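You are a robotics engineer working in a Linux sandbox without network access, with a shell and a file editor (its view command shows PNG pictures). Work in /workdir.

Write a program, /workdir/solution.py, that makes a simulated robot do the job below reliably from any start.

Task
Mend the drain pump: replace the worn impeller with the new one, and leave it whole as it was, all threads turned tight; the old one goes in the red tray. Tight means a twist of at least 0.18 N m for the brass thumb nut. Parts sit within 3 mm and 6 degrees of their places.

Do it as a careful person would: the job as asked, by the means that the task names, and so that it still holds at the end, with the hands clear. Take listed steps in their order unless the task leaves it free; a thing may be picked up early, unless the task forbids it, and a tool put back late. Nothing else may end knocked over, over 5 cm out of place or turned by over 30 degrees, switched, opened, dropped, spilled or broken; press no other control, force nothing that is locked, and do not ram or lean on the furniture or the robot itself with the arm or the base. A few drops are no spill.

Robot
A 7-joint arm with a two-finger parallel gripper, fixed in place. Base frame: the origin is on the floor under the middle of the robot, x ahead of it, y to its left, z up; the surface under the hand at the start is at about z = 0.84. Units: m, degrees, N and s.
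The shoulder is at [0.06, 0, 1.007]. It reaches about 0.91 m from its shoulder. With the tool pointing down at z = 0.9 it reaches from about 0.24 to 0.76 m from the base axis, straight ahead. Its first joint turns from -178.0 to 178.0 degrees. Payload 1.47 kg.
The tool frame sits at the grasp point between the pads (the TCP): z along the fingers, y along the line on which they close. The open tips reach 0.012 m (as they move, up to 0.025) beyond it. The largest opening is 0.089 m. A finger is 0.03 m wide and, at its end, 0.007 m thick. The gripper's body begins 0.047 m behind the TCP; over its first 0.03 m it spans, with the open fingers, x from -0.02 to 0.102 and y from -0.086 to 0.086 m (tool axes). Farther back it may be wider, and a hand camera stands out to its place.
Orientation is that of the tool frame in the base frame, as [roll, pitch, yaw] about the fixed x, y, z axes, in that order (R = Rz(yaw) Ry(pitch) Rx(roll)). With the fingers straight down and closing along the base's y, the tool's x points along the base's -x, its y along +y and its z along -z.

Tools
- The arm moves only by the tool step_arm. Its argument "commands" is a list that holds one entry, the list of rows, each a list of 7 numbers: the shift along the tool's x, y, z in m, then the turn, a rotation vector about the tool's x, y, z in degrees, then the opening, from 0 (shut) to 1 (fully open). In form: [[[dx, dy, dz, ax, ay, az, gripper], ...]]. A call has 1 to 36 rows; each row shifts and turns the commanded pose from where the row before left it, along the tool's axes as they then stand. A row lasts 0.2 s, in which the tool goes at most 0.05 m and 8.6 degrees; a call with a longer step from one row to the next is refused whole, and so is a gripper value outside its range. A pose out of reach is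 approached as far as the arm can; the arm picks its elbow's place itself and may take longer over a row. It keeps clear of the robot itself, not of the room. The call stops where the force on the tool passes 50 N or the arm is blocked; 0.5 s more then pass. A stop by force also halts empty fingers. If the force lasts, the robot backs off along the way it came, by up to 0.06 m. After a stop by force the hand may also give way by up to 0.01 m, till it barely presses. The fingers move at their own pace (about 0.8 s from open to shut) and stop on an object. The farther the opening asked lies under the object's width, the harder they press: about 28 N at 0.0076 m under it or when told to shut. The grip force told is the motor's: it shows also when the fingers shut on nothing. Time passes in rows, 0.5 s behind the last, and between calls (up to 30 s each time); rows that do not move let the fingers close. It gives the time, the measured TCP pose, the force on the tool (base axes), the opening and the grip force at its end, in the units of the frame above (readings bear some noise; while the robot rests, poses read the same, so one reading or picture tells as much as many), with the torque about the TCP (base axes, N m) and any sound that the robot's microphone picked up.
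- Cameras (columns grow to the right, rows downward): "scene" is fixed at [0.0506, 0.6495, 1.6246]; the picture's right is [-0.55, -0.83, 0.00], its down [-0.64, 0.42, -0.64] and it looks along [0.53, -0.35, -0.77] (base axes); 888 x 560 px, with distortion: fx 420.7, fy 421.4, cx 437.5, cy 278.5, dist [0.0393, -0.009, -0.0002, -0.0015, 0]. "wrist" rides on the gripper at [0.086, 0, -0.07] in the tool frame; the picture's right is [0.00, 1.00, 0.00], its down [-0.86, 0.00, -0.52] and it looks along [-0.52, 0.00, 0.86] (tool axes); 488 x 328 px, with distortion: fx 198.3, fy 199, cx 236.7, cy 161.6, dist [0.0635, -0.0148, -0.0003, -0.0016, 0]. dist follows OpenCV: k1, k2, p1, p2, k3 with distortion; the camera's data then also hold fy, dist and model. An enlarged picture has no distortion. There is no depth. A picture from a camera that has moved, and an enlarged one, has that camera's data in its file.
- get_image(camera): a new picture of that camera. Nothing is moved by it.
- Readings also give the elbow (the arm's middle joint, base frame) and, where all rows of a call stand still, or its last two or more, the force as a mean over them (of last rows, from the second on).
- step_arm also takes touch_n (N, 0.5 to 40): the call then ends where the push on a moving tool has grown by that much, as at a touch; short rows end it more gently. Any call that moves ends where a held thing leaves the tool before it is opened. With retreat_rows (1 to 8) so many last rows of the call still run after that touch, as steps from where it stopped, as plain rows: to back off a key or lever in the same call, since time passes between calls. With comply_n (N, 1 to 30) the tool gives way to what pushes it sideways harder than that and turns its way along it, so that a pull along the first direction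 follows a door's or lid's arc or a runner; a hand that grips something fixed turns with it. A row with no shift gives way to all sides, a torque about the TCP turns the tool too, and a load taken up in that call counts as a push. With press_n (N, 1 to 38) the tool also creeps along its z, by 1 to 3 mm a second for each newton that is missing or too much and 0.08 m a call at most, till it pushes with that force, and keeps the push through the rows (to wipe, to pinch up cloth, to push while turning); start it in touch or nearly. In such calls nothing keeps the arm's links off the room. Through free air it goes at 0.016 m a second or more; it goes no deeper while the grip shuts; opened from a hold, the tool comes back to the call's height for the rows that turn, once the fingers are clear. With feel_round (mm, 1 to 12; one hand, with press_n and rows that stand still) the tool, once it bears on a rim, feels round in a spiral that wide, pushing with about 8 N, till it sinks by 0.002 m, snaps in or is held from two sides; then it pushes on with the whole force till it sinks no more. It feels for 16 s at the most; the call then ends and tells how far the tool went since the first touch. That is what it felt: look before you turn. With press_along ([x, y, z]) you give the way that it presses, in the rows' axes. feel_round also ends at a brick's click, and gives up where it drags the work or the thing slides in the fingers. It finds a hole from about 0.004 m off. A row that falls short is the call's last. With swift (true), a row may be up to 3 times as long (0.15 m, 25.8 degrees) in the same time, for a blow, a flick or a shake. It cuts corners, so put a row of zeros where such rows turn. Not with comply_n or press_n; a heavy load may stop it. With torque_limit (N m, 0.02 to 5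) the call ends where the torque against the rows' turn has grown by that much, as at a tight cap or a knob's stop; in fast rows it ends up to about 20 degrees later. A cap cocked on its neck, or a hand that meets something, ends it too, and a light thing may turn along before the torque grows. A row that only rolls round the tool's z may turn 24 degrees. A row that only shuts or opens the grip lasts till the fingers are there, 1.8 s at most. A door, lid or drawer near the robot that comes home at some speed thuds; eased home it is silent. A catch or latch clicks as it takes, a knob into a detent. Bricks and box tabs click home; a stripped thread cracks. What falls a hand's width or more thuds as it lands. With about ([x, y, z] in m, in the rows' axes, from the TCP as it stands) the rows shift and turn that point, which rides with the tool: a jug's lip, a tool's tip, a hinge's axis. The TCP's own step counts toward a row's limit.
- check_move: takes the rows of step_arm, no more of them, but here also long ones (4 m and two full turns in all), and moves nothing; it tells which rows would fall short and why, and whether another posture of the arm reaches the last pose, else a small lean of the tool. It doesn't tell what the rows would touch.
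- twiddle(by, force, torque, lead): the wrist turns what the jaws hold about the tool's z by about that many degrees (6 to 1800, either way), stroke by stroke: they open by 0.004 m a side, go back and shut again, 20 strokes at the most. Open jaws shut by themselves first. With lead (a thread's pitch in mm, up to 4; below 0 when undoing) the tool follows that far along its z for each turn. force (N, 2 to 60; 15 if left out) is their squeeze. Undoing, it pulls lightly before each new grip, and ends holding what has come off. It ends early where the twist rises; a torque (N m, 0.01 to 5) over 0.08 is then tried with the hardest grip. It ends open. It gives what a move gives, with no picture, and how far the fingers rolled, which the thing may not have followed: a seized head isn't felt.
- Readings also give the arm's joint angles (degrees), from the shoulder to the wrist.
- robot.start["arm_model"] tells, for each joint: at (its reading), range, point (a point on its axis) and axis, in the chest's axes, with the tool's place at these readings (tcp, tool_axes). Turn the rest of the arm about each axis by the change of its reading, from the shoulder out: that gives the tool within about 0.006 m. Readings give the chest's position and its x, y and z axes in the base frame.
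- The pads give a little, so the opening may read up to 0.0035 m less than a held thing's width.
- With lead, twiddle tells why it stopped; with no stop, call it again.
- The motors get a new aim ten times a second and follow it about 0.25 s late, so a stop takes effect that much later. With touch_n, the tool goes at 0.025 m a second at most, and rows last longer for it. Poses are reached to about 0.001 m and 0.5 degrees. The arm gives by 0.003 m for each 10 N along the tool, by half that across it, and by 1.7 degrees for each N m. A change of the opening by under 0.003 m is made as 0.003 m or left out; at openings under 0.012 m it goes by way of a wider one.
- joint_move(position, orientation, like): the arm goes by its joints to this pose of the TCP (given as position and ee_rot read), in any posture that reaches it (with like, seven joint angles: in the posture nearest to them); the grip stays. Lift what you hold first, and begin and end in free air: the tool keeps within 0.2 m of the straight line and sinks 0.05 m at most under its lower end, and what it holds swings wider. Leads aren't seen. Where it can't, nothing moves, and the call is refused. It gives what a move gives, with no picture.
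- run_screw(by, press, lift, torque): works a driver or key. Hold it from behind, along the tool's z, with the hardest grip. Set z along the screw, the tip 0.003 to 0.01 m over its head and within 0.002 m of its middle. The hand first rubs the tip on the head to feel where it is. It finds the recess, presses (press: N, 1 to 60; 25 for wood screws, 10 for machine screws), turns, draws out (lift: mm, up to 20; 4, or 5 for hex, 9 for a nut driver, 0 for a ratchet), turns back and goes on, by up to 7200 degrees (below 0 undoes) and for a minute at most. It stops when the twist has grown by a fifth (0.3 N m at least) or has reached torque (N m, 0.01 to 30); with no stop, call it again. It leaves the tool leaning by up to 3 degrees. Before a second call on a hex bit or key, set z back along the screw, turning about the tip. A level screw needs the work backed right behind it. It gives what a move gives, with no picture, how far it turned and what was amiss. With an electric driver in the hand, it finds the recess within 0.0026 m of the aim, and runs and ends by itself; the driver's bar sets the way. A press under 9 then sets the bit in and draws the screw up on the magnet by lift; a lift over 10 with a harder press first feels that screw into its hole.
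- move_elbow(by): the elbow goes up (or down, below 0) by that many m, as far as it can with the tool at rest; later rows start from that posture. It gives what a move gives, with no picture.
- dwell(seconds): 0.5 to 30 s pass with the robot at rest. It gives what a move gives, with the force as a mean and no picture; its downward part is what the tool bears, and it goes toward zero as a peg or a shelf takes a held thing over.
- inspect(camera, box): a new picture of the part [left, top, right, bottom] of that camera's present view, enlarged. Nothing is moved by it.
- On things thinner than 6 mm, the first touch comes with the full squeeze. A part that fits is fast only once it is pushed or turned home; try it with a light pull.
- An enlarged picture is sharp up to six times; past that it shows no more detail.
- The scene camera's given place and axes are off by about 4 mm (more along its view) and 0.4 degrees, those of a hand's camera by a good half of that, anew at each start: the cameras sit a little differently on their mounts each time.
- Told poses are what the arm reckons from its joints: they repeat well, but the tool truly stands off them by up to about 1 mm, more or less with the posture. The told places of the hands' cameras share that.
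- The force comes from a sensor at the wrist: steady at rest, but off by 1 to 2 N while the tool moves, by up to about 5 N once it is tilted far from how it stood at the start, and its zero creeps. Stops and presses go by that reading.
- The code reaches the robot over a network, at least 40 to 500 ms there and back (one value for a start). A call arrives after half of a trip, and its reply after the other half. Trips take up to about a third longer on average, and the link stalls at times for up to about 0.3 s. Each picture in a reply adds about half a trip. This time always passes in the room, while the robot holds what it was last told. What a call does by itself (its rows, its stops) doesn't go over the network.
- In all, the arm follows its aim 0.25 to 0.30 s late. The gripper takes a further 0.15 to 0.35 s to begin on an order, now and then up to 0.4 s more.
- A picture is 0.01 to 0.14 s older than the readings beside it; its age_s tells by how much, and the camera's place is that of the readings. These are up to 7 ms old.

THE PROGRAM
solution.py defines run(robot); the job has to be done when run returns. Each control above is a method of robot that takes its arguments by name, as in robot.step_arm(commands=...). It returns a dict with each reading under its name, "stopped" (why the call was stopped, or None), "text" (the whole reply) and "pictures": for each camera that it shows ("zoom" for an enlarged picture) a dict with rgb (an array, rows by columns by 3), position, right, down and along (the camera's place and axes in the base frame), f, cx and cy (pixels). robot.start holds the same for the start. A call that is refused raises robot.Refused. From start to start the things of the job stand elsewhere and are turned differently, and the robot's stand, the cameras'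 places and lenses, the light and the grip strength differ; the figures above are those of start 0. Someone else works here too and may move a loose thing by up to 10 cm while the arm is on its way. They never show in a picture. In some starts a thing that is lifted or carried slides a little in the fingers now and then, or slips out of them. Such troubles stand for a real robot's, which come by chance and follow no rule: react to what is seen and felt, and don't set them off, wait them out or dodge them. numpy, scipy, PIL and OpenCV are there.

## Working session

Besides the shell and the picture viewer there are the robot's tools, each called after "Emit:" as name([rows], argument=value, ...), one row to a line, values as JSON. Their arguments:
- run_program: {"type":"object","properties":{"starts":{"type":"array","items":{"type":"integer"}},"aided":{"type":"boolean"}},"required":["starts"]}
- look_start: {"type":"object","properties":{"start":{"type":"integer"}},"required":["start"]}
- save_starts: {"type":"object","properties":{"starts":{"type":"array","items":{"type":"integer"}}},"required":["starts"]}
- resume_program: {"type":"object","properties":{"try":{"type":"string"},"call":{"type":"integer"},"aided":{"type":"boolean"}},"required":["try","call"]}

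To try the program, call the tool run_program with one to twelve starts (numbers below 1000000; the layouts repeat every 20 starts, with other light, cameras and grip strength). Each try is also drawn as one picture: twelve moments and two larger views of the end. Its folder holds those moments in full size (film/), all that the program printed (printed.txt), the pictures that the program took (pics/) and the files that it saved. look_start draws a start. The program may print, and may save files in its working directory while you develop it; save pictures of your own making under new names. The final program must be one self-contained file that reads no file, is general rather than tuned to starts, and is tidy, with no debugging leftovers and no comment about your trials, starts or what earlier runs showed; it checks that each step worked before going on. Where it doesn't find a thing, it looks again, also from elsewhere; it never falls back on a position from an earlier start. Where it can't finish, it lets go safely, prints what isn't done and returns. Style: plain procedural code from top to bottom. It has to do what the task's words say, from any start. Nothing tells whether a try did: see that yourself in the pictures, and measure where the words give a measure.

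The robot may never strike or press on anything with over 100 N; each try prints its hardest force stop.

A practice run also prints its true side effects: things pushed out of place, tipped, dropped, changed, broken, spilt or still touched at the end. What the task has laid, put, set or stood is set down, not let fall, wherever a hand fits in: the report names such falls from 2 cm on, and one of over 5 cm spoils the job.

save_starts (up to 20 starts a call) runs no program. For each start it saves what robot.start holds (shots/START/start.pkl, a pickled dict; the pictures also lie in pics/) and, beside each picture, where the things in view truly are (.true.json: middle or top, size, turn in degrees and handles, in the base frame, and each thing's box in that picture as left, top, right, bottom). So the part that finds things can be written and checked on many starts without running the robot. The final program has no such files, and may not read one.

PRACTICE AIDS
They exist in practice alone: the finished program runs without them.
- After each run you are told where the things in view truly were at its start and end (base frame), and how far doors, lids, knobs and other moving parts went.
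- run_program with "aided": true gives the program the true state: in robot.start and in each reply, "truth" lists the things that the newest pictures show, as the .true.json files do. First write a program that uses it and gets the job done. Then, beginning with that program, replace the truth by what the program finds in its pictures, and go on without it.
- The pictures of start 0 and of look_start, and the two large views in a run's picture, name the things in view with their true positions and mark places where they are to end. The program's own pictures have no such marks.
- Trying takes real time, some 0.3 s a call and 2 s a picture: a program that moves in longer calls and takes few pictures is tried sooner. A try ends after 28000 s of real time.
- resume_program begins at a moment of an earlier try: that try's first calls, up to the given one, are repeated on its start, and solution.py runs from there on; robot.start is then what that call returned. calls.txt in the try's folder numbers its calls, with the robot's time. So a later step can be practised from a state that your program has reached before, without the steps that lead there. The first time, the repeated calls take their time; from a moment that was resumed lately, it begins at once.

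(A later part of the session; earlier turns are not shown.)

Emit:
run_program(starts=[168,169,170,171,172,173,174,175,176,177,178,179])

```text
start 168: the program ran to its end; ended at 1081 s after 709 calls; force stops 0; side effects: none; picture: runs/025_start168/film.png
truly, at the start (base frame, m): new impeller middle [0.51, 0.47, 0.852], turned -70.0 degrees; red pump gasket middle [0.53, 0.27, 0.921], turned -90.0 degrees; grey pump chamber middle [0.53, 0.268, 0.937], turned -90.0 degrees; cream wear plate middle [0.53, 0.27, 0.954], turned -90.0 degrees; blue pump cover middle [0.53, 0.27, 0.97], turned -90.0 degrees; brass thumb nut middle [0.53, 0.318, 0.973], turned -90.0 degrees; brass thumb nut middle [0.53, 0.222, 0.973], turned -90.0 degrees; pump scrap top [0.457, 0.067, 0.844], turned -78.0 degrees; red tray middle [0.457, 0.067, 0.852], turned -78.0 degrees; drain pump motor middle [0.53, 0.27, 0.905], turned -90.0 degrees
truly, at the end (base frame, m): red pump gasket middle [0.528, 0.269, 0.921], turned -90.0 degrees; grey pump chamber middle [0.528, 0.266, 0.937], turned -90.0 degrees; cream wear plate middle [0.527, 0.269, 0.954], turned -90.0 degrees; blue pump cover middle [0.528, 0.268, 0.97], turned -90.0 degrees; brass thumb nut middle [0.528, 0.317, 0.973], turned 47.0 degrees; brass thumb nut middle [0.528, 0.221, 0.973], turned 46.0 degrees; worn impeller middle [0.458, 0.066, 0.852], turned -78.0 degrees; pump scrap top [0.457, 0.067, 0.844], turned -78.0 degrees; drain pump motor middle [0.528, 0.269, 0.905], turned -90.0 degrees; green spares tray middle [0.51, 0.47, 0.847], turned -90.0 degrees; red tray middle [0.457, 0.067, 0.852], turned -78.0 degrees; drain pump leaflet middle [0.855, 0.172, 0.973], turned -90.0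 degrees; spray bottle trigger middle [0.9, 0.434, 1.065], turned to -0.0 degrees (shut 0.0, open 20.0); stud press lever middle [0.706, 0.66, 1.162], turned to -0.0 degrees (shut 0.0, open 38.0); sponge middle [0.78, 0.45, 0.856]
truly, parts that move: spray bottle trigger turns from 0 (shut) to 20 (open) degrees: -0 at the start, -0 to -0 on the way, -0 at the end; stud press lever turns from 0 (shut) to 38 (open) degrees: -0 at the start, -0 to -0 on the way, -0 at the end; bag sealer arm turns from 0 (shut) to 24 (open) degrees: -0 at the start, -0 to -0 on the way, -0 at the end; stud press ram slides from 0 (shut) to 46 (open) mm: -0 at the start, -0 to -0 on the way, -0 at the end
The pump is mended.

start 169: the program ran to its end; ended at 1039 s after 721 calls; force stops 0; side effects: none; picture: runs/025_start169/film.png
truly, at the start (base frame, m): new impeller middle [0.61, 0.37, 0.852], turned -70.0 degrees; red pump gasket middle [0.63, 0.17, 0.921], turned -90.0 degrees; grey pump chamber middle [0.63, 0.168, 0.937], turned -90.0 degrees; cream wear plate middle [0.63, 0.17, 0.954], turned -90.0 degrees; blue pump cover middle [0.63, 0.17, 0.97], turned -90.0 degrees; brass thumb nut middle [0.63, 0.218, 0.973], turned -90.0 degrees; brass thumb nut middle [0.63, 0.122, 0.973], turned -90.0 degrees; pump scrap top [0.627, -0.027, 0.844], turned -78.0 degrees; laundry card middle [0.58, -0.36, 0.84], turned -90.0 degrees
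truly, at the end (base frame, m): red pump gasket middle [0.629, 0.171, 0.921], turned -90.0 degrees; grey pump chamber middle [0.629, 0.168, 0.937], turned -90.0 degrees; cream wear plate middle [0.63, 0.17, 0.954], turned -90.0 degrees; blue pump cover middle [0.629, 0.169, 0.97], turned -90.0 degrees; yellow shaft cap middle [0.629, 0.17, 0.944], turned -120.0 degrees; brass thumb nut middle [0.629, 0.218, 0.973], turned 30.0 degrees; brass thumb nut middle [0.629, 0.122, 0.973], turned 36.0 degrees; worn impeller middle [0.628, -0.027, 0.852], turned -78.0 degrees; pump scrap top [0.627, -0.027, 0.844], turned -78.0 degrees; drain pump motor middle [0.629, 0.17, 0.905], turned -90.0 degrees; red tray middle [0.627, -0.027, 0.852], turned -78.0 degrees; green spares tray middle [0.61, 0.37, 0.847], turned -90.0 degrees; drain pump leaflet middle [0.93, 0.076, 0.973], turned -89.0 degrees
truly, parts that move: bag sealer arm turns from 0 (shut) to 24 (open) degrees: -0 at the start, -0 to -0 on the way, -0 at the end
The pump is mended.

start 170: the program ran to its end; ended at 1038 s after 696 calls; force stops 0; side effects: none; picture: runs/025_start170/film.png
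truly, at the start (base frame, m): new impeller middle [0.61, 0.32, 0.852], turned -70.0 degrees; red pump gasket middle [0.63, 0.12, 0.921], turned -90.0 degrees; grey pump chamber middle [0.63, 0.118, 0.937], turned -90.0 degrees; cream wear plate middle [0.63, 0.12, 0.954], turned -90.0 degrees; blue pump cover middle [0.63, 0.12, 0.97], turned -90.0 degrees; brass thumb nut middle [0.63, 0.168, 0.973], turned -90.0 degrees; brass thumb nut middle [0.63, 0.072, 0.973], turned -90.0 degrees; pump scrap top [0.616, -0.071, 0.844], turned -99.0 degrees; red tray middle [0.616, -0.071, 0.852], turned -99.0 degrees; drain pump motor middle [0.63, 0.12, 0.905], turned -90.0 degrees
truly, at the end (base frame, m): red pump gasket middle [0.628, 0.12, 0.921], turned -90.0 degrees; grey pump chamber middle [0.629, 0.117, 0.937], turned -90.0 degrees; cream wear plate middle [0.629, 0.12, 0.954], turned -90.0 degrees; blue pump cover middle [0.628, 0.12, 0.97], turned -90.0 degrees; yellow shaft cap middle [0.628, 0.12, 0.944], turned -120.0 degrees; brass thumb nut middle [0.628, 0.168, 0.973], turned 28.0 degrees; brass thumb nut middle [0.628, 0.072, 0.973], turned 33.0 degrees; worn impeller middle [0.615, -0.071, 0.852], turned 80.0 degrees; pump scrap top [0.616, -0.071, 0.844], turned -99.0 degrees; drain pump motor middle [0.628, 0.12, 0.905], turned -90.0 degrees; red tray middle [0.616, -0.071, 0.852], turned -99.0 degrees; green spares tray middle [0.61, 0.32, 0.847], turned -90.0 degrees; drain pump leaflet middle [0.955, 0.022, 0.973], turned -90.0 degrees; spray bottle trigger middle [1.0, 0.284, 1.065], turned to -0.0 degrees (shut 0.0, open 20.0); stud press lever middle [0.806, 0.51, 1.162], turned to -0.0 degrees (shut 0.0, open 38.0); sponge middle [0.88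, 0.3, 0.856]
truly, parts that move: spray bottle trigger turns from 0 (shut) to 20 (open) degrees: -0 at the start, -0 to -0 on the way, -0 at the end; stud press lever turns from 0 (shut) to 38 (open) degrees: -0 at the start, -0 to -0 on the way, -0 at the end; bag sealer arm turns from 0 (shut) to 24 (open) degrees: -0 at the start, -0 to -0 on the way, -0 at the end; stud press ram slides from 0 (shut) to 46 (open) mm: -0 at the start, -0 to -0 on the way, -0 at the end
The pump is mended.

start 171: the program ran to its end; ended at 1348 s after 771 calls; force stops 0; side effects: none; picture: runs/025_start171/film.png
truly, at the start (base frame, m): new impeller middle [0.51, 0.37, 0.852], turned -70.0 degrees; red pump gasket middle [0.53, 0.17, 0.921], turned -90.0 degrees; grey pump chamber middle [0.53, 0.168, 0.937], turned -90.0 degrees; cream wear plate middle [0.53, 0.17, 0.954], turned -90.0 degrees; blue pump cover middle [0.53, 0.17, 0.97], turned -90.0 degrees; brass thumb nut middle [0.53, 0.218, 0.973], turned -90.0 degrees; brass thumb nut middle [0.53, 0.122, 0.973], turned -90.0 degrees; pump scrap top [0.519, -0.02, 0.844], turned -61.0 degrees; laundry card middle [0.48, -0.36, 0.84], turned -90.0 degrees; red tray middle [0.519, -0.02, 0.852], turned -61.0 degrees; bag sealer arm middle [0.73, -0.307, 0.999], turned to -0.0 degrees (shut 0.0, open 24.0)
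truly, at the end (base frame, m): red pump gasket middle [0.528, 0.169, 0.921], turned -90.0 degrees; grey pump chamber middle [0.529, 0.166, 0.937], turned -90.0 degrees; cream wear plate middle [0.529, 0.168, 0.954], turned -90.0 degrees; blue pump cover middle [0.529, 0.169, 0.97], turned -90.0 degrees; yellow shaft cap middle [0.529, 0.169, 0.944], turned -120.0 degrees; brass thumb nut middle [0.529, 0.217, 0.973], turned 167.0 degrees; brass thumb nut middle [0.528, 0.121, 0.973], turned 38.0 degrees; worn impeller middle [0.519, -0.02, 0.852], turned -61.0 degrees; pump scrap top [0.519, -0.02, 0.844], turned -61.0 degrees; drain pump motor middle [0.529, 0.169, 0.905], turned -90.0 degrees; red tray middle [0.519, -0.02, 0.852], turned -61.0 degrees; green spares tray middle [0.51, 0.37, 0.847], turned -90.0 degrees; spray bottle trigger middle [0.9, 0.334, 1.065], turned to -0.0 degrees (shut 0.0, open 20.0); stud press lever middle [0.706, 0.56, 1.162], turned to -0.0 degrees (shut 0.0, open 38.0); drain pump leaflet middle [0.883, 0.07, 0.973], turned -90.0 degrees; sponge middle [0.78, 0.35, 0.856]
truly, parts that move: bag sealer arm turns from 0 (shut) to 24 (open) degrees: -0 at the start, -0 to -0 on the way, -0 at the end; spray bottle trigger turns from 0 (shut) to 20 (open) degrees: -0 at the start, -0 to -0 on the way, -0 at the end; stud press lever turns from 0 (shut) to 38 (open) degrees: -0 at the start, -0 to -0 on the way, -0 at the end; stud press ram slides from 0 (shut) to 46 (open) mm: -0 at the start, -0 to -0 on the way, -0 at the end
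Trouble: the left nut is not where it was.
The pump is mended.

start 172: the program ran to its end; ended at 1249 s after 777 calls; force stops 0; side effects: none; picture: runs/025_start172/film.png
truly, at the start (base frame, m): new impeller middle [0.61, 0.32, 0.852], turned -70.0 degrees; red pump gasket middle [0.63, 0.12, 0.921], turned -90.0 degrees; grey pump chamber middle [0.63, 0.117, 0.937], turned -90.0 degrees; cream wear plate middle [0.63, 0.12, 0.954], turned -90.0 degrees; blue pump cover middle [0.63, 0.12, 0.97], turned -90.0 degrees; brass thumb nut middle [0.63, 0.168, 0.973], turned -90.0 degrees; brass thumb nut middle [0.63, 0.072, 0.973], turned -90.0 degrees; pump scrap top [0.616, -0.061, 0.844], turned -88.0 degrees
truly, at the end (base frame, m): new impeller middle [0.628, 0.12, 0.929], turned -90.0 degrees; red pump gasket middle [0.627, 0.119, 0.921], turned -90.0 degrees; grey pump chamber middle [0.627, 0.116, 0.937], turned -90.0 degrees; cream wear plate middle [0.626, 0.119, 0.954], turned -90.0 degrees; blue pump cover middle [0.626, 0.119, 0.97], turned -90.0 degrees; yellow shaft cap middle [0.627, 0.119, 0.944], turned -120.0 degrees; brass thumb nut middle [0.627, 0.167, 0.973], turned 29.0 degrees; brass thumb nut middle [0.627, 0.071, 0.973], turned 39.0 degrees; worn impeller middle [0.615, -0.063, 0.852], turned 92.0 degrees; pump scrap top [0.616, -0.061, 0.844], turned -88.0 degrees; drain pump motor middle [0.627, 0.119, 0.905], turned -90.0 degrees; red tray middle [0.616, -0.061, 0.852], turned -88.0 degrees; green spares tray middle [0.61, 0.32, 0.847], turned -90.0 degrees; drain pump leaflet middle [0.943, 0.025, 0.973], turned -90.0 degrees; spray bottle trigger middle [1.0, 0.283, 1.065], turned to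 -0.0 degrees (shut 0.0, open 20.0); stud press lever middle [0.806, 0.51, 1.162], turned to -0.0 degrees (shut 0.0, open 38.0)
truly, parts that move: spray bottle trigger turns from 0 (shut) to 20 (open) degrees: -0 at the start, -0 to -0 on the way, -0 at the end; stud press lever turns from 0 (shut) to 38 (open) degrees: -0 at the start, -0 to -0 on the way, -0 at the end; bag sealer arm turns from 0 (shut) to 24 (open) degrees: -0 at the start, -0 to -0 on the way, -0 at the end; stud press ram slides from 0 (shut) to 46 (open) mm: -0 at the start, -0 to -0 on the way, -0 at the end
Trouble: the worn impeller slipped out of the fingers.
The pump is mended.

start 173: the program ran to its end; ended at 1326 s after 814 calls; force stops 0; side effects: none; picture: runs/025_start173/film.png
truly, at the start (base frame, m): new impeller middle [0.61, 0.27, 0.852], turned -70.0 degrees; red pump gasket middle [0.63, 0.07, 0.921], turned -90.0 degrees; grey pump chamber middle [0.63, 0.068, 0.937], turned -90.0 degrees; cream wear plate middle [0.63, 0.07, 0.954], turned -90.0 degrees; blue pump cover middle [0.63, 0.07, 0.97], turned -90.0 degrees; brass thumb nut middle [0.63, 0.118, 0.973], turned -90.0 degrees; brass thumb nut middle [0.63, 0.022, 0.973], turned -90.0 degrees; pump scrap top [0.622, -0.125, 0.844], turned -81.0 degrees; laundry card middle [0.58, -0.46, 0.84], turned -90.0 degrees; red tray middle [0.622, -0.125, 0.852], turned -81.0 degrees; bag sealer arm middle [0.83, -0.407, 0.999], turned to -0.0 degrees (shut 0.0, open 24.0)
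truly, at the end (base frame, m): new impeller middle [0.628, 0.07, 0.929], turned -90.0 degrees; red pump gasket middle [0.628, 0.07, 0.921], turned -90.0 degrees; grey pump chamber middle [0.627, 0.068, 0.937], turned -90.0 degrees; cream wear plate middle [0.627, 0.07, 0.954], turned -90.0 degrees; blue pump cover middle [0.628, 0.069, 0.97], turned -90.0 degrees; yellow shaft cap middle [0.628, 0.07, 0.944], turned -131.0 degrees; brass thumb nut middle [0.628, 0.118, 0.973], turned -19.0 degrees; brass thumb nut middle [0.628, 0.022, 0.973], turned 0.0 degrees; worn impeller middle [0.623, -0.125, 0.852], turned -81.0 degrees; pump scrap top [0.622, -0.125, 0.844], turned -81.0 degrees; drain pump motor middle [0.628, 0.07, 0.905], turned -90.0 degrees; red tray middle [0.622, -0.125, 0.852], turned -81.0 degrees; green spares tray middle [0.61, 0.27, 0.847], turned -90.0 degrees; drain pump leaflet middle [0.955, -0.028, 0.973], turned -90.0 degrees; spray bottle trigger middle [1.0, 0.234, 1.065], turned to -0.0 degrees (shut 0.0, open 20.0); stud press lever middle [0.806, 0.46, 1.162], turned to -0.0 degrees (shut 0.0, open 38.0)
truly, parts that move: bag sealer arm turns from 0 (shut) to 24 (open) degrees: -0 at the start, -0 to -0 on the way, -0 at the end; spray bottle trigger turns from 0 (shut) to 20 (open) degrees: -0 at the start, -0 to -0 on the way, -0 at the end; stud press lever turns from 0 (shut) to 38 (open) degrees: -0 at the start, -0 to -0 on the way, -0 at the end; stud press ram slides from 0 (shut) to 46 (open) mm: -0 at the start, -0 to -0 on the way, -0 at the end
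Trouble: the cap is not where it was.
The pump is mended.

start 174: the program ran to its end; ended at 1370 s after 744 calls; force stops 0; side effects: none; picture: runs/025_start174/film.png
truly, at the start (base frame, m): new impeller middle [0.51, 0.37, 0.852], turned -70.0 degrees; red pump gasket middle [0.53, 0.17, 0.921], turned -90.0 degrees; grey pump chamber middle [0.53, 0.167, 0.937], turned -90.0 degrees; cream wear plate middle [0.53, 0.17, 0.954], turned -90.0 degrees; blue pump cover middle [0.53, 0.17, 0.97], turned -90.0 degrees; brass thumb nut middle [0.53, 0.218, 0.973], turned -90.0 degrees; brass thumb nut middle [0.53, 0.122, 0.973], turned -90.0 degrees; pump scrap top [0.485, -0.034, 0.844], turned -78.0 degrees; green spares tray middle [0.51, 0.37, 0.847], turned -90.0 degrees
truly, at the end (base frame, m): red pump gasket middle [0.529, 0.17, 0.921], turned -90.0 degrees; grey pump chamber middle [0.529, 0.167, 0.937], turned -90.0 degrees; cream wear plate middle [0.529, 0.17, 0.954], turned -91.0 degrees; blue pump cover middle [0.529, 0.169, 0.97], turned -90.0 degrees; brass thumb nut middle [0.529, 0.218, 0.973], turned 37.0 degrees; brass thumb nut middle [0.529, 0.122, 0.973], turned 44.0 degrees; worn impeller middle [0.486, -0.033, 0.852], turned -79.0 degrees; pump scrap top [0.485, -0.034, 0.844], turned -78.0 degrees; drain pump motor middle [0.529, 0.17, 0.905], turned -90.0 degrees; green spares tray middle [0.51, 0.37, 0.847], turned -90.0 degrees; red tray middle [0.485, -0.034, 0.852], turned -78.0 degrees; drain pump leaflet middle [0.855, 0.072, 0.973], turned -90.0 degrees; sponge middle [0.78, 0.35, 0.856]; press stud middle [0.63, 0.47, 0.842], turned 90.0 degrees
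truly, parts that move: bag sealer arm turns from 0 (shut) to 24 (open) degrees: -0 at the start, -0 to -0 on the way, -0 at the end; stud press ram slides from 0 (shut) to 46 (open) mm: -0 at the start, -0 to -0 on the way, -0 at the end
The pump is mended.

start 175: the program ran to its end; ended at 2040 s after 974 calls; force stops 0; side effects: none; picture: runs/025_start175/film.png
truly, at the start (base frame, m): new impeller middle [0.61, 0.32, 0.852], turned -70.0 degrees; red pump gasket middle [0.63, 0.12, 0.921], turned -90.0 degrees; grey pump chamber middle [0.63, 0.118, 0.937], turned -90.0 degrees; cream wear plate middle [0.63, 0.12, 0.954], turned -90.0 degrees; blue pump cover middle [0.63, 0.12, 0.97], turned -90.0 degrees; brass thumb nut middle [0.63, 0.168, 0.973], turned -90.0 degrees; brass thumb nut middle [0.63, 0.072, 0.973], turned -90.0 degrees; pump scrap top [0.624, -0.078, 0.844], turned -86.0 degrees; green spares tray middle [0.61, 0.32, 0.847], turned -90.0 degrees; drain pump motor middle [0.63, 0.12, 0.905], turned -90.0 degrees
truly, at the end (base frame, m): red pump gasket middle [0.63, 0.12, 0.921], turned -90.0 degrees; grey pump chamber middle [0.63, 0.117, 0.937], turned -91.0 degrees; cream wear plate middle [0.63, 0.12, 0.954], turned -91.0 degrees; blue pump cover middle [0.63, 0.121, 0.97], turned -90.0 degrees; yellow shaft cap middle [0.63, 0.12, 0.944], turned -120.0 degrees; brass thumb nut middle [0.63, 0.168, 0.973], turned 25.0 degrees; brass thumb nut middle [0.63, 0.072, 0.973], turned 146.0 degrees; worn impeller middle [0.624, -0.078, 0.852], turned -86.0 degrees; pump scrap top [0.624, -0.078, 0.844], turned -86.0 degrees; drain pump motor middle [0.63, 0.12, 0.905], turned -90.0 degrees; red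 tray middle [0.624, -0.078, 0.852], turned -86.0 degrees; green spares tray middle [0.61, 0.32, 0.847], turned -90.0 degrees; drain pump leaflet middle [0.955, 0.022, 0.973], turned -90.0 degrees; sponge middle [0.88, 0.3, 0.856]
truly, parts that move: bag sealer arm turns from 0 (shut) to 24 (open) degrees: -0 at the start, -0 to -0 on the way, -0 at the end; stud press ram slides from 0 (shut) to 46 (open) mm: -0 at the start, -0 to -0 on the way, -0 at the end
Trouble: the cover slipped out of the fingers.
Trouble: the cover slipped out of the fingers.
Trouble: the left nut slipped out of the fingers.
Trouble: the left nut did not catch the thread.
Trouble: the right nut is not where it was.
Trouble: the right nut slipped out of the fingers.
The pump is mended.

start 176: the program ran to its end; ended at 1211 s after 782 calls; force stops 0; side effects: none; picture: runs/025_start176/film.png
truly, at the start (base frame, m): new impeller middle [0.56, 0.42, 0.852], turned -70.0 degrees; red pump gasket middle [0.58, 0.22, 0.921], turned -90.0 degrees; grey pump chamber middle [0.58, 0.218, 0.937], turned -90.0 degrees; cream wear plate middle [0.58, 0.22, 0.954], turned -90.0 degrees; blue pump cover middle [0.58, 0.22, 0.97], turned -90.0 degrees; brass thumb nut middle [0.58, 0.268, 0.973], turned -90.0 degrees; brass thumb nut middle [0.58, 0.172, 0.973], turned -90.0 degrees; pump scrap top [0.535, 0.012, 0.844], turned -99.0 degrees; red tray middle [0.535, 0.012, 0.852], turned -99.0 degrees; drain pump motor middle [0.58, 0.22, 0.905], turned -90.0 degrees
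truly, at the end (base frame, m): red pump gasket middle [0.577, 0.22, 0.921], turned -90.0 degrees; grey pump chamber middle [0.577, 0.217, 0.937], turned -90.0 degrees; cream wear plate middle [0.577, 0.219, 0.954], turned -90.0 degrees; blue pump cover middle [0.576, 0.22, 0.97], turned -90.0 degrees; brass thumb nut middle [0.577, 0.267, 0.973], turned 11.0 degrees; brass thumb nut middle [0.577, 0.171, 0.973], turned 42.0 degrees; worn impeller middle [0.536, 0.013, 0.852], turned 82.0 degrees; pump scrap top [0.535, 0.012, 0.844], turned -99.0 degrees; drain pump motor middle [0.577, 0.219, 0.905], turned -90.0 degrees; green spares tray middle [0.56, 0.42, 0.847], turned -90.0 degrees; red tray middle [0.535, 0.012, 0.852], turned -99.0 degrees; drain pump leaflet middle [0.905, 0.122, 0.973], turned -90.0 degrees; spray bottle trigger middle [0.95, 0.384, 1.065], turned to -0.0 degrees (shut 0.0, open 20.0); sponge middle [0.83, 0.4, 0.856]; press stud middle [0.68, 0.52, 0.842], turned 90.0 degrees
truly, parts that move: spray bottle trigger turns from 0 (shut) to 20 (open) degrees: -0 at the start, -0 to -0 on the way, -0 at the end; stud press lever turns from 0 (shut) to 38 (open) degrees: -0 at the start, -0 to -0 on the way, -0 at the end; bag sealer arm turns from 0 (shut) to 24 (open) degrees: -0 at the start, -0 to -0 on the way, -0 at the end; stud press ram slides from 0 (shut) to 46 (open) mm: -0 at the start, -0 to -0 on the way, -0 at the end
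Trouble: the left nut did not catch the thread.
The pump is mended.

start 177: the program ran to its end; ended at 1044 s after 706 calls; force stops 0; side effects: none; picture: runs/025_start177/film.png
truly, at the start (base frame, m): new impeller middle [0.51, 0.42, 0.852], turned -70.0 degrees; red pump gasket middle [0.53, 0.22, 0.921], turned -90.0 degrees; grey pump chamber middle [0.53, 0.218, 0.937], turned -90.0 degrees; cream wear plate middle [0.53, 0.22, 0.954], turned -90.0 degrees; blue pump cover middle [0.53, 0.22, 0.97], turned -90.0 degrees; brass thumb nut middle [0.53, 0.268, 0.973], turned -90.0 degrees; brass thumb nut middle [0.53, 0.172, 0.973], turned -90.0 degrees; pump scrap top [0.524, 0.023, 0.844], turned -76.0 degrees; red tray middle [0.524, 0.023, 0.852], turned -76.0 degrees
truly, at the end (base frame, m): red pump gasket middle [0.529, 0.219, 0.921], turned -91.0 degrees; grey pump chamber middle [0.529, 0.216, 0.937], turned -90.0 degrees; cream wear plate middle [0.528, 0.218, 0.954], turned -91.0 degrees; blue pump cover middle [0.528, 0.218, 0.97], turned -91.0 degrees; brass thumb nut middle [0.529, 0.267, 0.973], turned 27.0 degrees; brass thumb nut middle [0.528, 0.171, 0.973], turned 45.0 degrees; worn impeller middle [0.524, 0.021, 0.852], turned -76.0 degrees; pump scrap top [0.524, 0.023, 0.844], turned -76.0 degrees; drain pump motor middle [0.528, 0.219, 0.905], turned -91.0 degrees; red tray middle [0.524, 0.023, 0.852], turned -76.0 degrees; green spares tray middle [0.51, 0.42, 0.847], turned -90.0 degrees; drain pump leaflet middle [0.855, 0.122, 0.973], turned -90.0 degrees; spray bottle trigger middle [0.9, 0.384, 1.065], turned to -0.0 degrees (shut 0.0, open 20.0); stud press lever middle [0.706, 0.61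, 1.162], turned to -0.0 degrees (shut 0.0, open 38.0); sponge middle [0.78, 0.4, 0.856]; press stud middle [0.63, 0.52, 0.842], turned 90.0 degrees
truly, parts that move: spray bottle trigger turns from 0 (shut) to 20 (open) degrees: -0 at the start, -0 to -0 on the way, -0 at the end; stud press lever turns from 0 (shut) to 38 (open) degrees: -0 at the start, -0 to -0 on the way, -0 at the end; bag sealer arm turns from 0 (shut) to 24 (open) degrees: -0 at the start, -0 to -0 on the way, -0 at the end; stud press ram slides from 0 (shut) to 46 (open) mm: -0 at the start, -0 to -0 on the way, -0 at the end
The pump is mended.

start 178: the program ran to its end; ended at 1179 s after 722 calls; force stops 0; side effects: none; picture: runs/025_start178/film.png
truly, at the start (base frame, m): new impeller middle [0.56, 0.12, 0.852], turned -70.0 degrees; red pump gasket middle [0.58, -0.08, 0.921], turned -90.0 degrees; grey pump chamber middle [0.58, -0.082, 0.937], turned -90.0 degrees; cream wear plate middle [0.58, -0.08, 0.954], turned -90.0 degrees; blue pump cover middle [0.58, -0.08, 0.97], turned -90.0 degrees; brass thumb nut middle [0.58, -0.032, 0.973], turned -90.0 degrees; brass thumb nut middle [0.58, -0.128, 0.973], turned -90.0 degrees; pump scrap top [0.516, -0.288, 0.844], turned -103.0 degrees; drain pump motor middle [0.58, -0.08, 0.905], turned -90.0 degrees; red tray middle [0.516, -0.288, 0.852], turned -103.0 degrees
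truly, at the end (base frame, m): red pump gasket middle [0.579, -0.08, 0.921], turned -90.0 degrees; grey pump chamber middle [0.579, -0.083, 0.937], turned -90.0 degrees; cream wear plate middle [0.579, -0.08, 0.954], turned -90.0 degrees; blue pump cover middle [0.579, -0.08, 0.97], turned -90.0 degrees; yellow shaft cap middle [0.579, -0.08, 0.944], turned -115.0 degrees; brass thumb nut middle [0.579, -0.032, 0.973], turned 34.0 degrees; brass thumb nut middle [0.579, -0.128, 0.973], turned 24.0 degrees; worn impeller middle [0.516, -0.288, 0.852], turned 77.0 degrees; pump scrap top [0.516, -0.288, 0.844], turned -103.0 degrees; drain pump motor middle [0.579, -0.08, 0.905], turned -90.0 degrees; green spares tray middle [0.56, 0.12, 0.847], turned -90.0 degrees; red tray middle [0.516, -0.288, 0.852], turned -103.0 degrees; drain pump leaflet middle [0.905, -0.175, 0.973], turned -89.0 degrees; spray bottle trigger middle [0.95, 0.084, 1.065], turned to -0.0 degrees (shut 0.0, open 20.0); sponge middle [0.83, 0.1, 0.856]; press stud middle [0.68, 0.22, 0.842], turned 90.0 degrees
truly, parts that move: spray bottle trigger turns from 0 (shut) to 20 (open) degrees: -0 at the start, -0 to -0 on the way, -0 at the end; stud press lever turns from 0 (shut) to 38 (open) degrees: -0 at the start, -0 to -0 on the way, -0 at the end; bag sealer arm turns from 0 (shut) to 24 (open) degrees: -0 at the start, -0 to -0 on the way, -0 at the end; stud press ram slides from 0 (shut) to 46 (open) mm: -0 at the start, -0 to -0 on the way, -0 at the end
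The pump is mended.

start 179: the program ran to its end; ended at 998 s after 716 calls; force stops 0; side effects: none; picture: runs/025_start179/film.png
truly, at the start (base frame, m): new impeller middle [0.56, 0.12, 0.852], turned -70.0 degrees; red pump gasket middle [0.58, -0.08, 0.921], turned -90.0 degrees; grey pump chamber middle [0.58, -0.083, 0.937], turned -90.0 degrees; cream wear plate middle [0.58, -0.08, 0.954], turned -90.0 degrees; blue pump cover middle [0.58, -0.08, 0.97], turned -90.0 degrees; brass thumb nut middle [0.58, -0.032, 0.973], turned -90.0 degrees; brass thumb nut middle [0.58, -0.128, 0.973], turned -90.0 degrees; pump scrap top [0.541, -0.291, 0.844], turned -88.0 degrees
truly, at the end (base frame, m): red pump gasket middle [0.579, -0.08, 0.921], turned -90.0 degrees; grey pump chamber middle [0.579, -0.083, 0.937], turned -90.0 degrees; cream wear plate middle [0.579, -0.08, 0.954], turned -90.0 degrees; blue pump cover middle [0.579, -0.081, 0.97], turned -90.0 degrees; brass thumb nut middle [0.58, -0.032, 0.973], turned 20.0 degrees; brass thumb nut middle [0.579, -0.128, 0.973], turned 30.0 degrees; worn impeller middle [0.54, -0.291, 0.852], turned -88.0 degrees; pump scrap top [0.541, -0.291, 0.844], turned -88.0 degrees; drain pump motor middle [0.579, -0.08, 0.905], turned -90.0 degrees; green spares tray middle [0.56, 0.12, 0.847], turned -90.0 degrees; red tray middle [0.541, -0.291, 0.852], turned -88.0 degrees; drain pump leaflet middle [0.905, -0.178, 0.973], turned -90.0 degrees; spray bottle trigger middle [0.95, 0.083, 1.065], turned to -0.0 degrees (shut 0.0, open 20.0); sponge middle [0.83, 0.1, 0.856]; press stud middle [0.68, 0.22, 0.842], turned 90.0 degrees
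truly, parts that move: spray bottle trigger turns from 0 (shut) to 20 (open) degrees: -0 at the start, -0 to -0 on the way, -0 at the end; stud press lever turns from 0 (shut) to 38 (open) degrees: -0 at the start, -0 to -0 on the way, -0 at the end; bag sealer arm turns from 0 (shut) to 24 (open) degrees: -0 at the start, -0 to -0 on the way, -0 at the end; stud press ram slides from 0 (shut) to 46 (open) mm: -0 at the start, -0 to -0 on the way, -0 at the end
The pump is mended.
```

View /workdir/runs/025_start175/film.png

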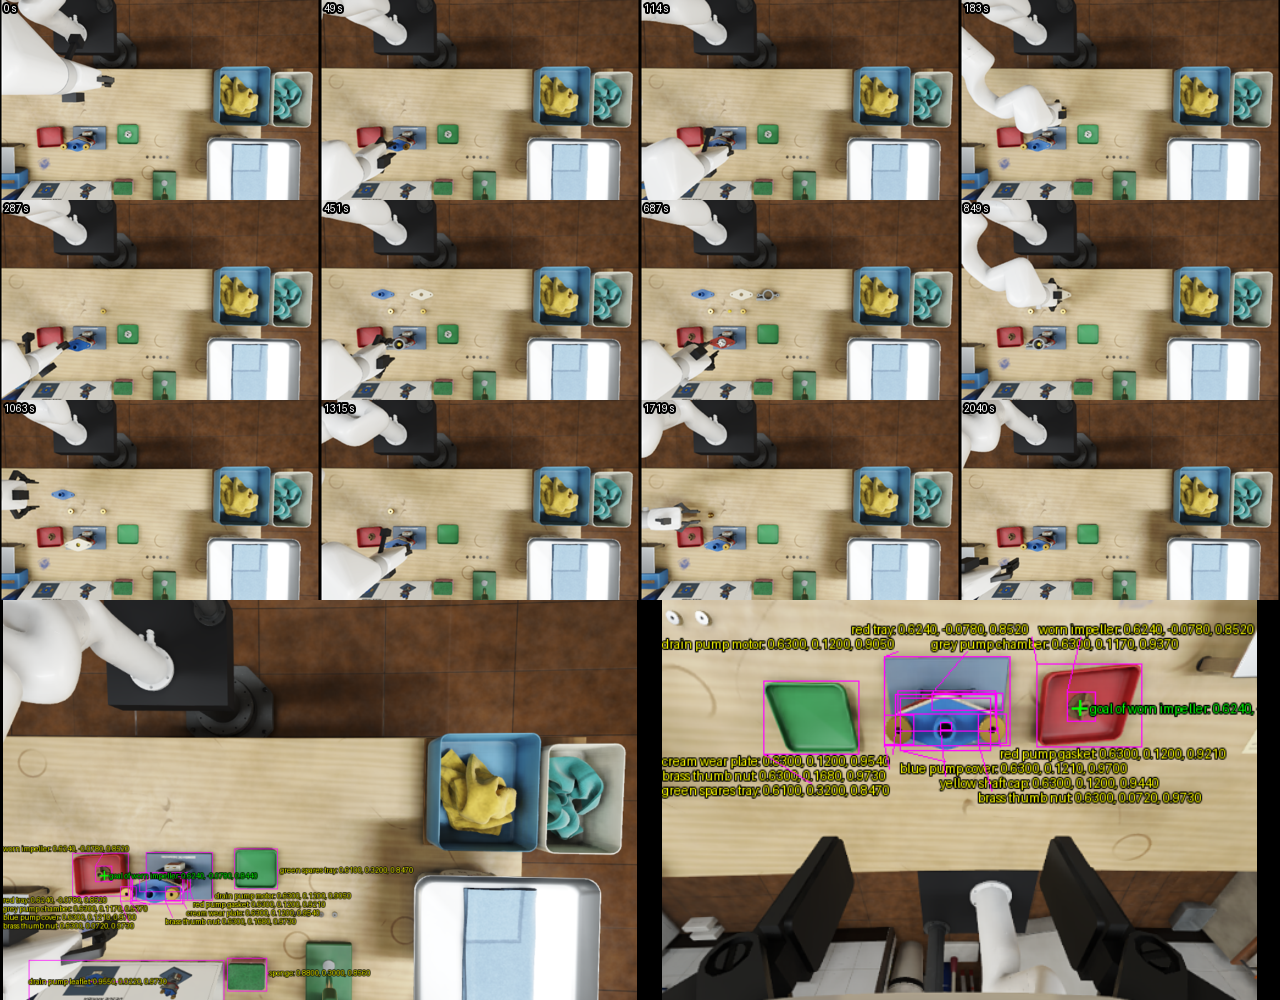

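```bash
cd /workdir/runs/025_start175 && ls && ls film && head -5 calls.txt | cut -c1-250 && tail -40 calls.txt | cut -c1-200
```

```text
calls.txt
film
film.png
pics
printed.txt
solution.py
00_0s.png
01_49s.png
02_114s.png
03_183s.png
04_287s.png
05_451s.png
06_687s.png
07_849s.png
08_1063s.png
09_1315s.png
10_1719s.png
11_2040s.png
1 0.2 s get_image
2 6.3 s joint_move
3 6.7 s inspect
4 9.6 s step_arm
5 14.9 s step_arm
935 1986.3 s step_arm
936 1987.5 s step_arm
937 1988.6 s step_arm
938 1989.8 s step_arm
939 1991.1 s step_arm
940 1992.2 s step_arm
941 1993.7 s step_arm
942 1996.1 s step_arm
943 1996.5 s inspect
944 1999.2 s step_arm
945 1999.6 s inspect
946 2000.7 s inspect
947 2002.5 s step_arm
948 2003.7 s step_arm
949 2004.1 s inspect
950 2006.5 s step_arm
951 2006.9 s inspect
952 2008.4 s step_arm
953 2010.0 s step_arm
954 2011.2 s step_arm
955 2012.4 s step_arm
956 2014.1 s step_arm
957 2015.2 s step_arm
958 2016.5 s step_arm
959 2017.7 s step_arm
960 2018.8 s step_arm
961 2020.0 s step_arm
962 2021.2 s step_arm
963 2022.3 s step_arm
964 2023.5 s step_arm
965 2024.7 s step_arm
966 2025.8 s step_arm
967 2027.0 s step_arm
968 2028.5 s step_arm
969 2030.9 s step_arm
970 2031.3 s inspect
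971 2033.5 s step_arm
972 2035.7 s step_arm
973 2036.1 s inspect
974 2040.2 s step_arm
```

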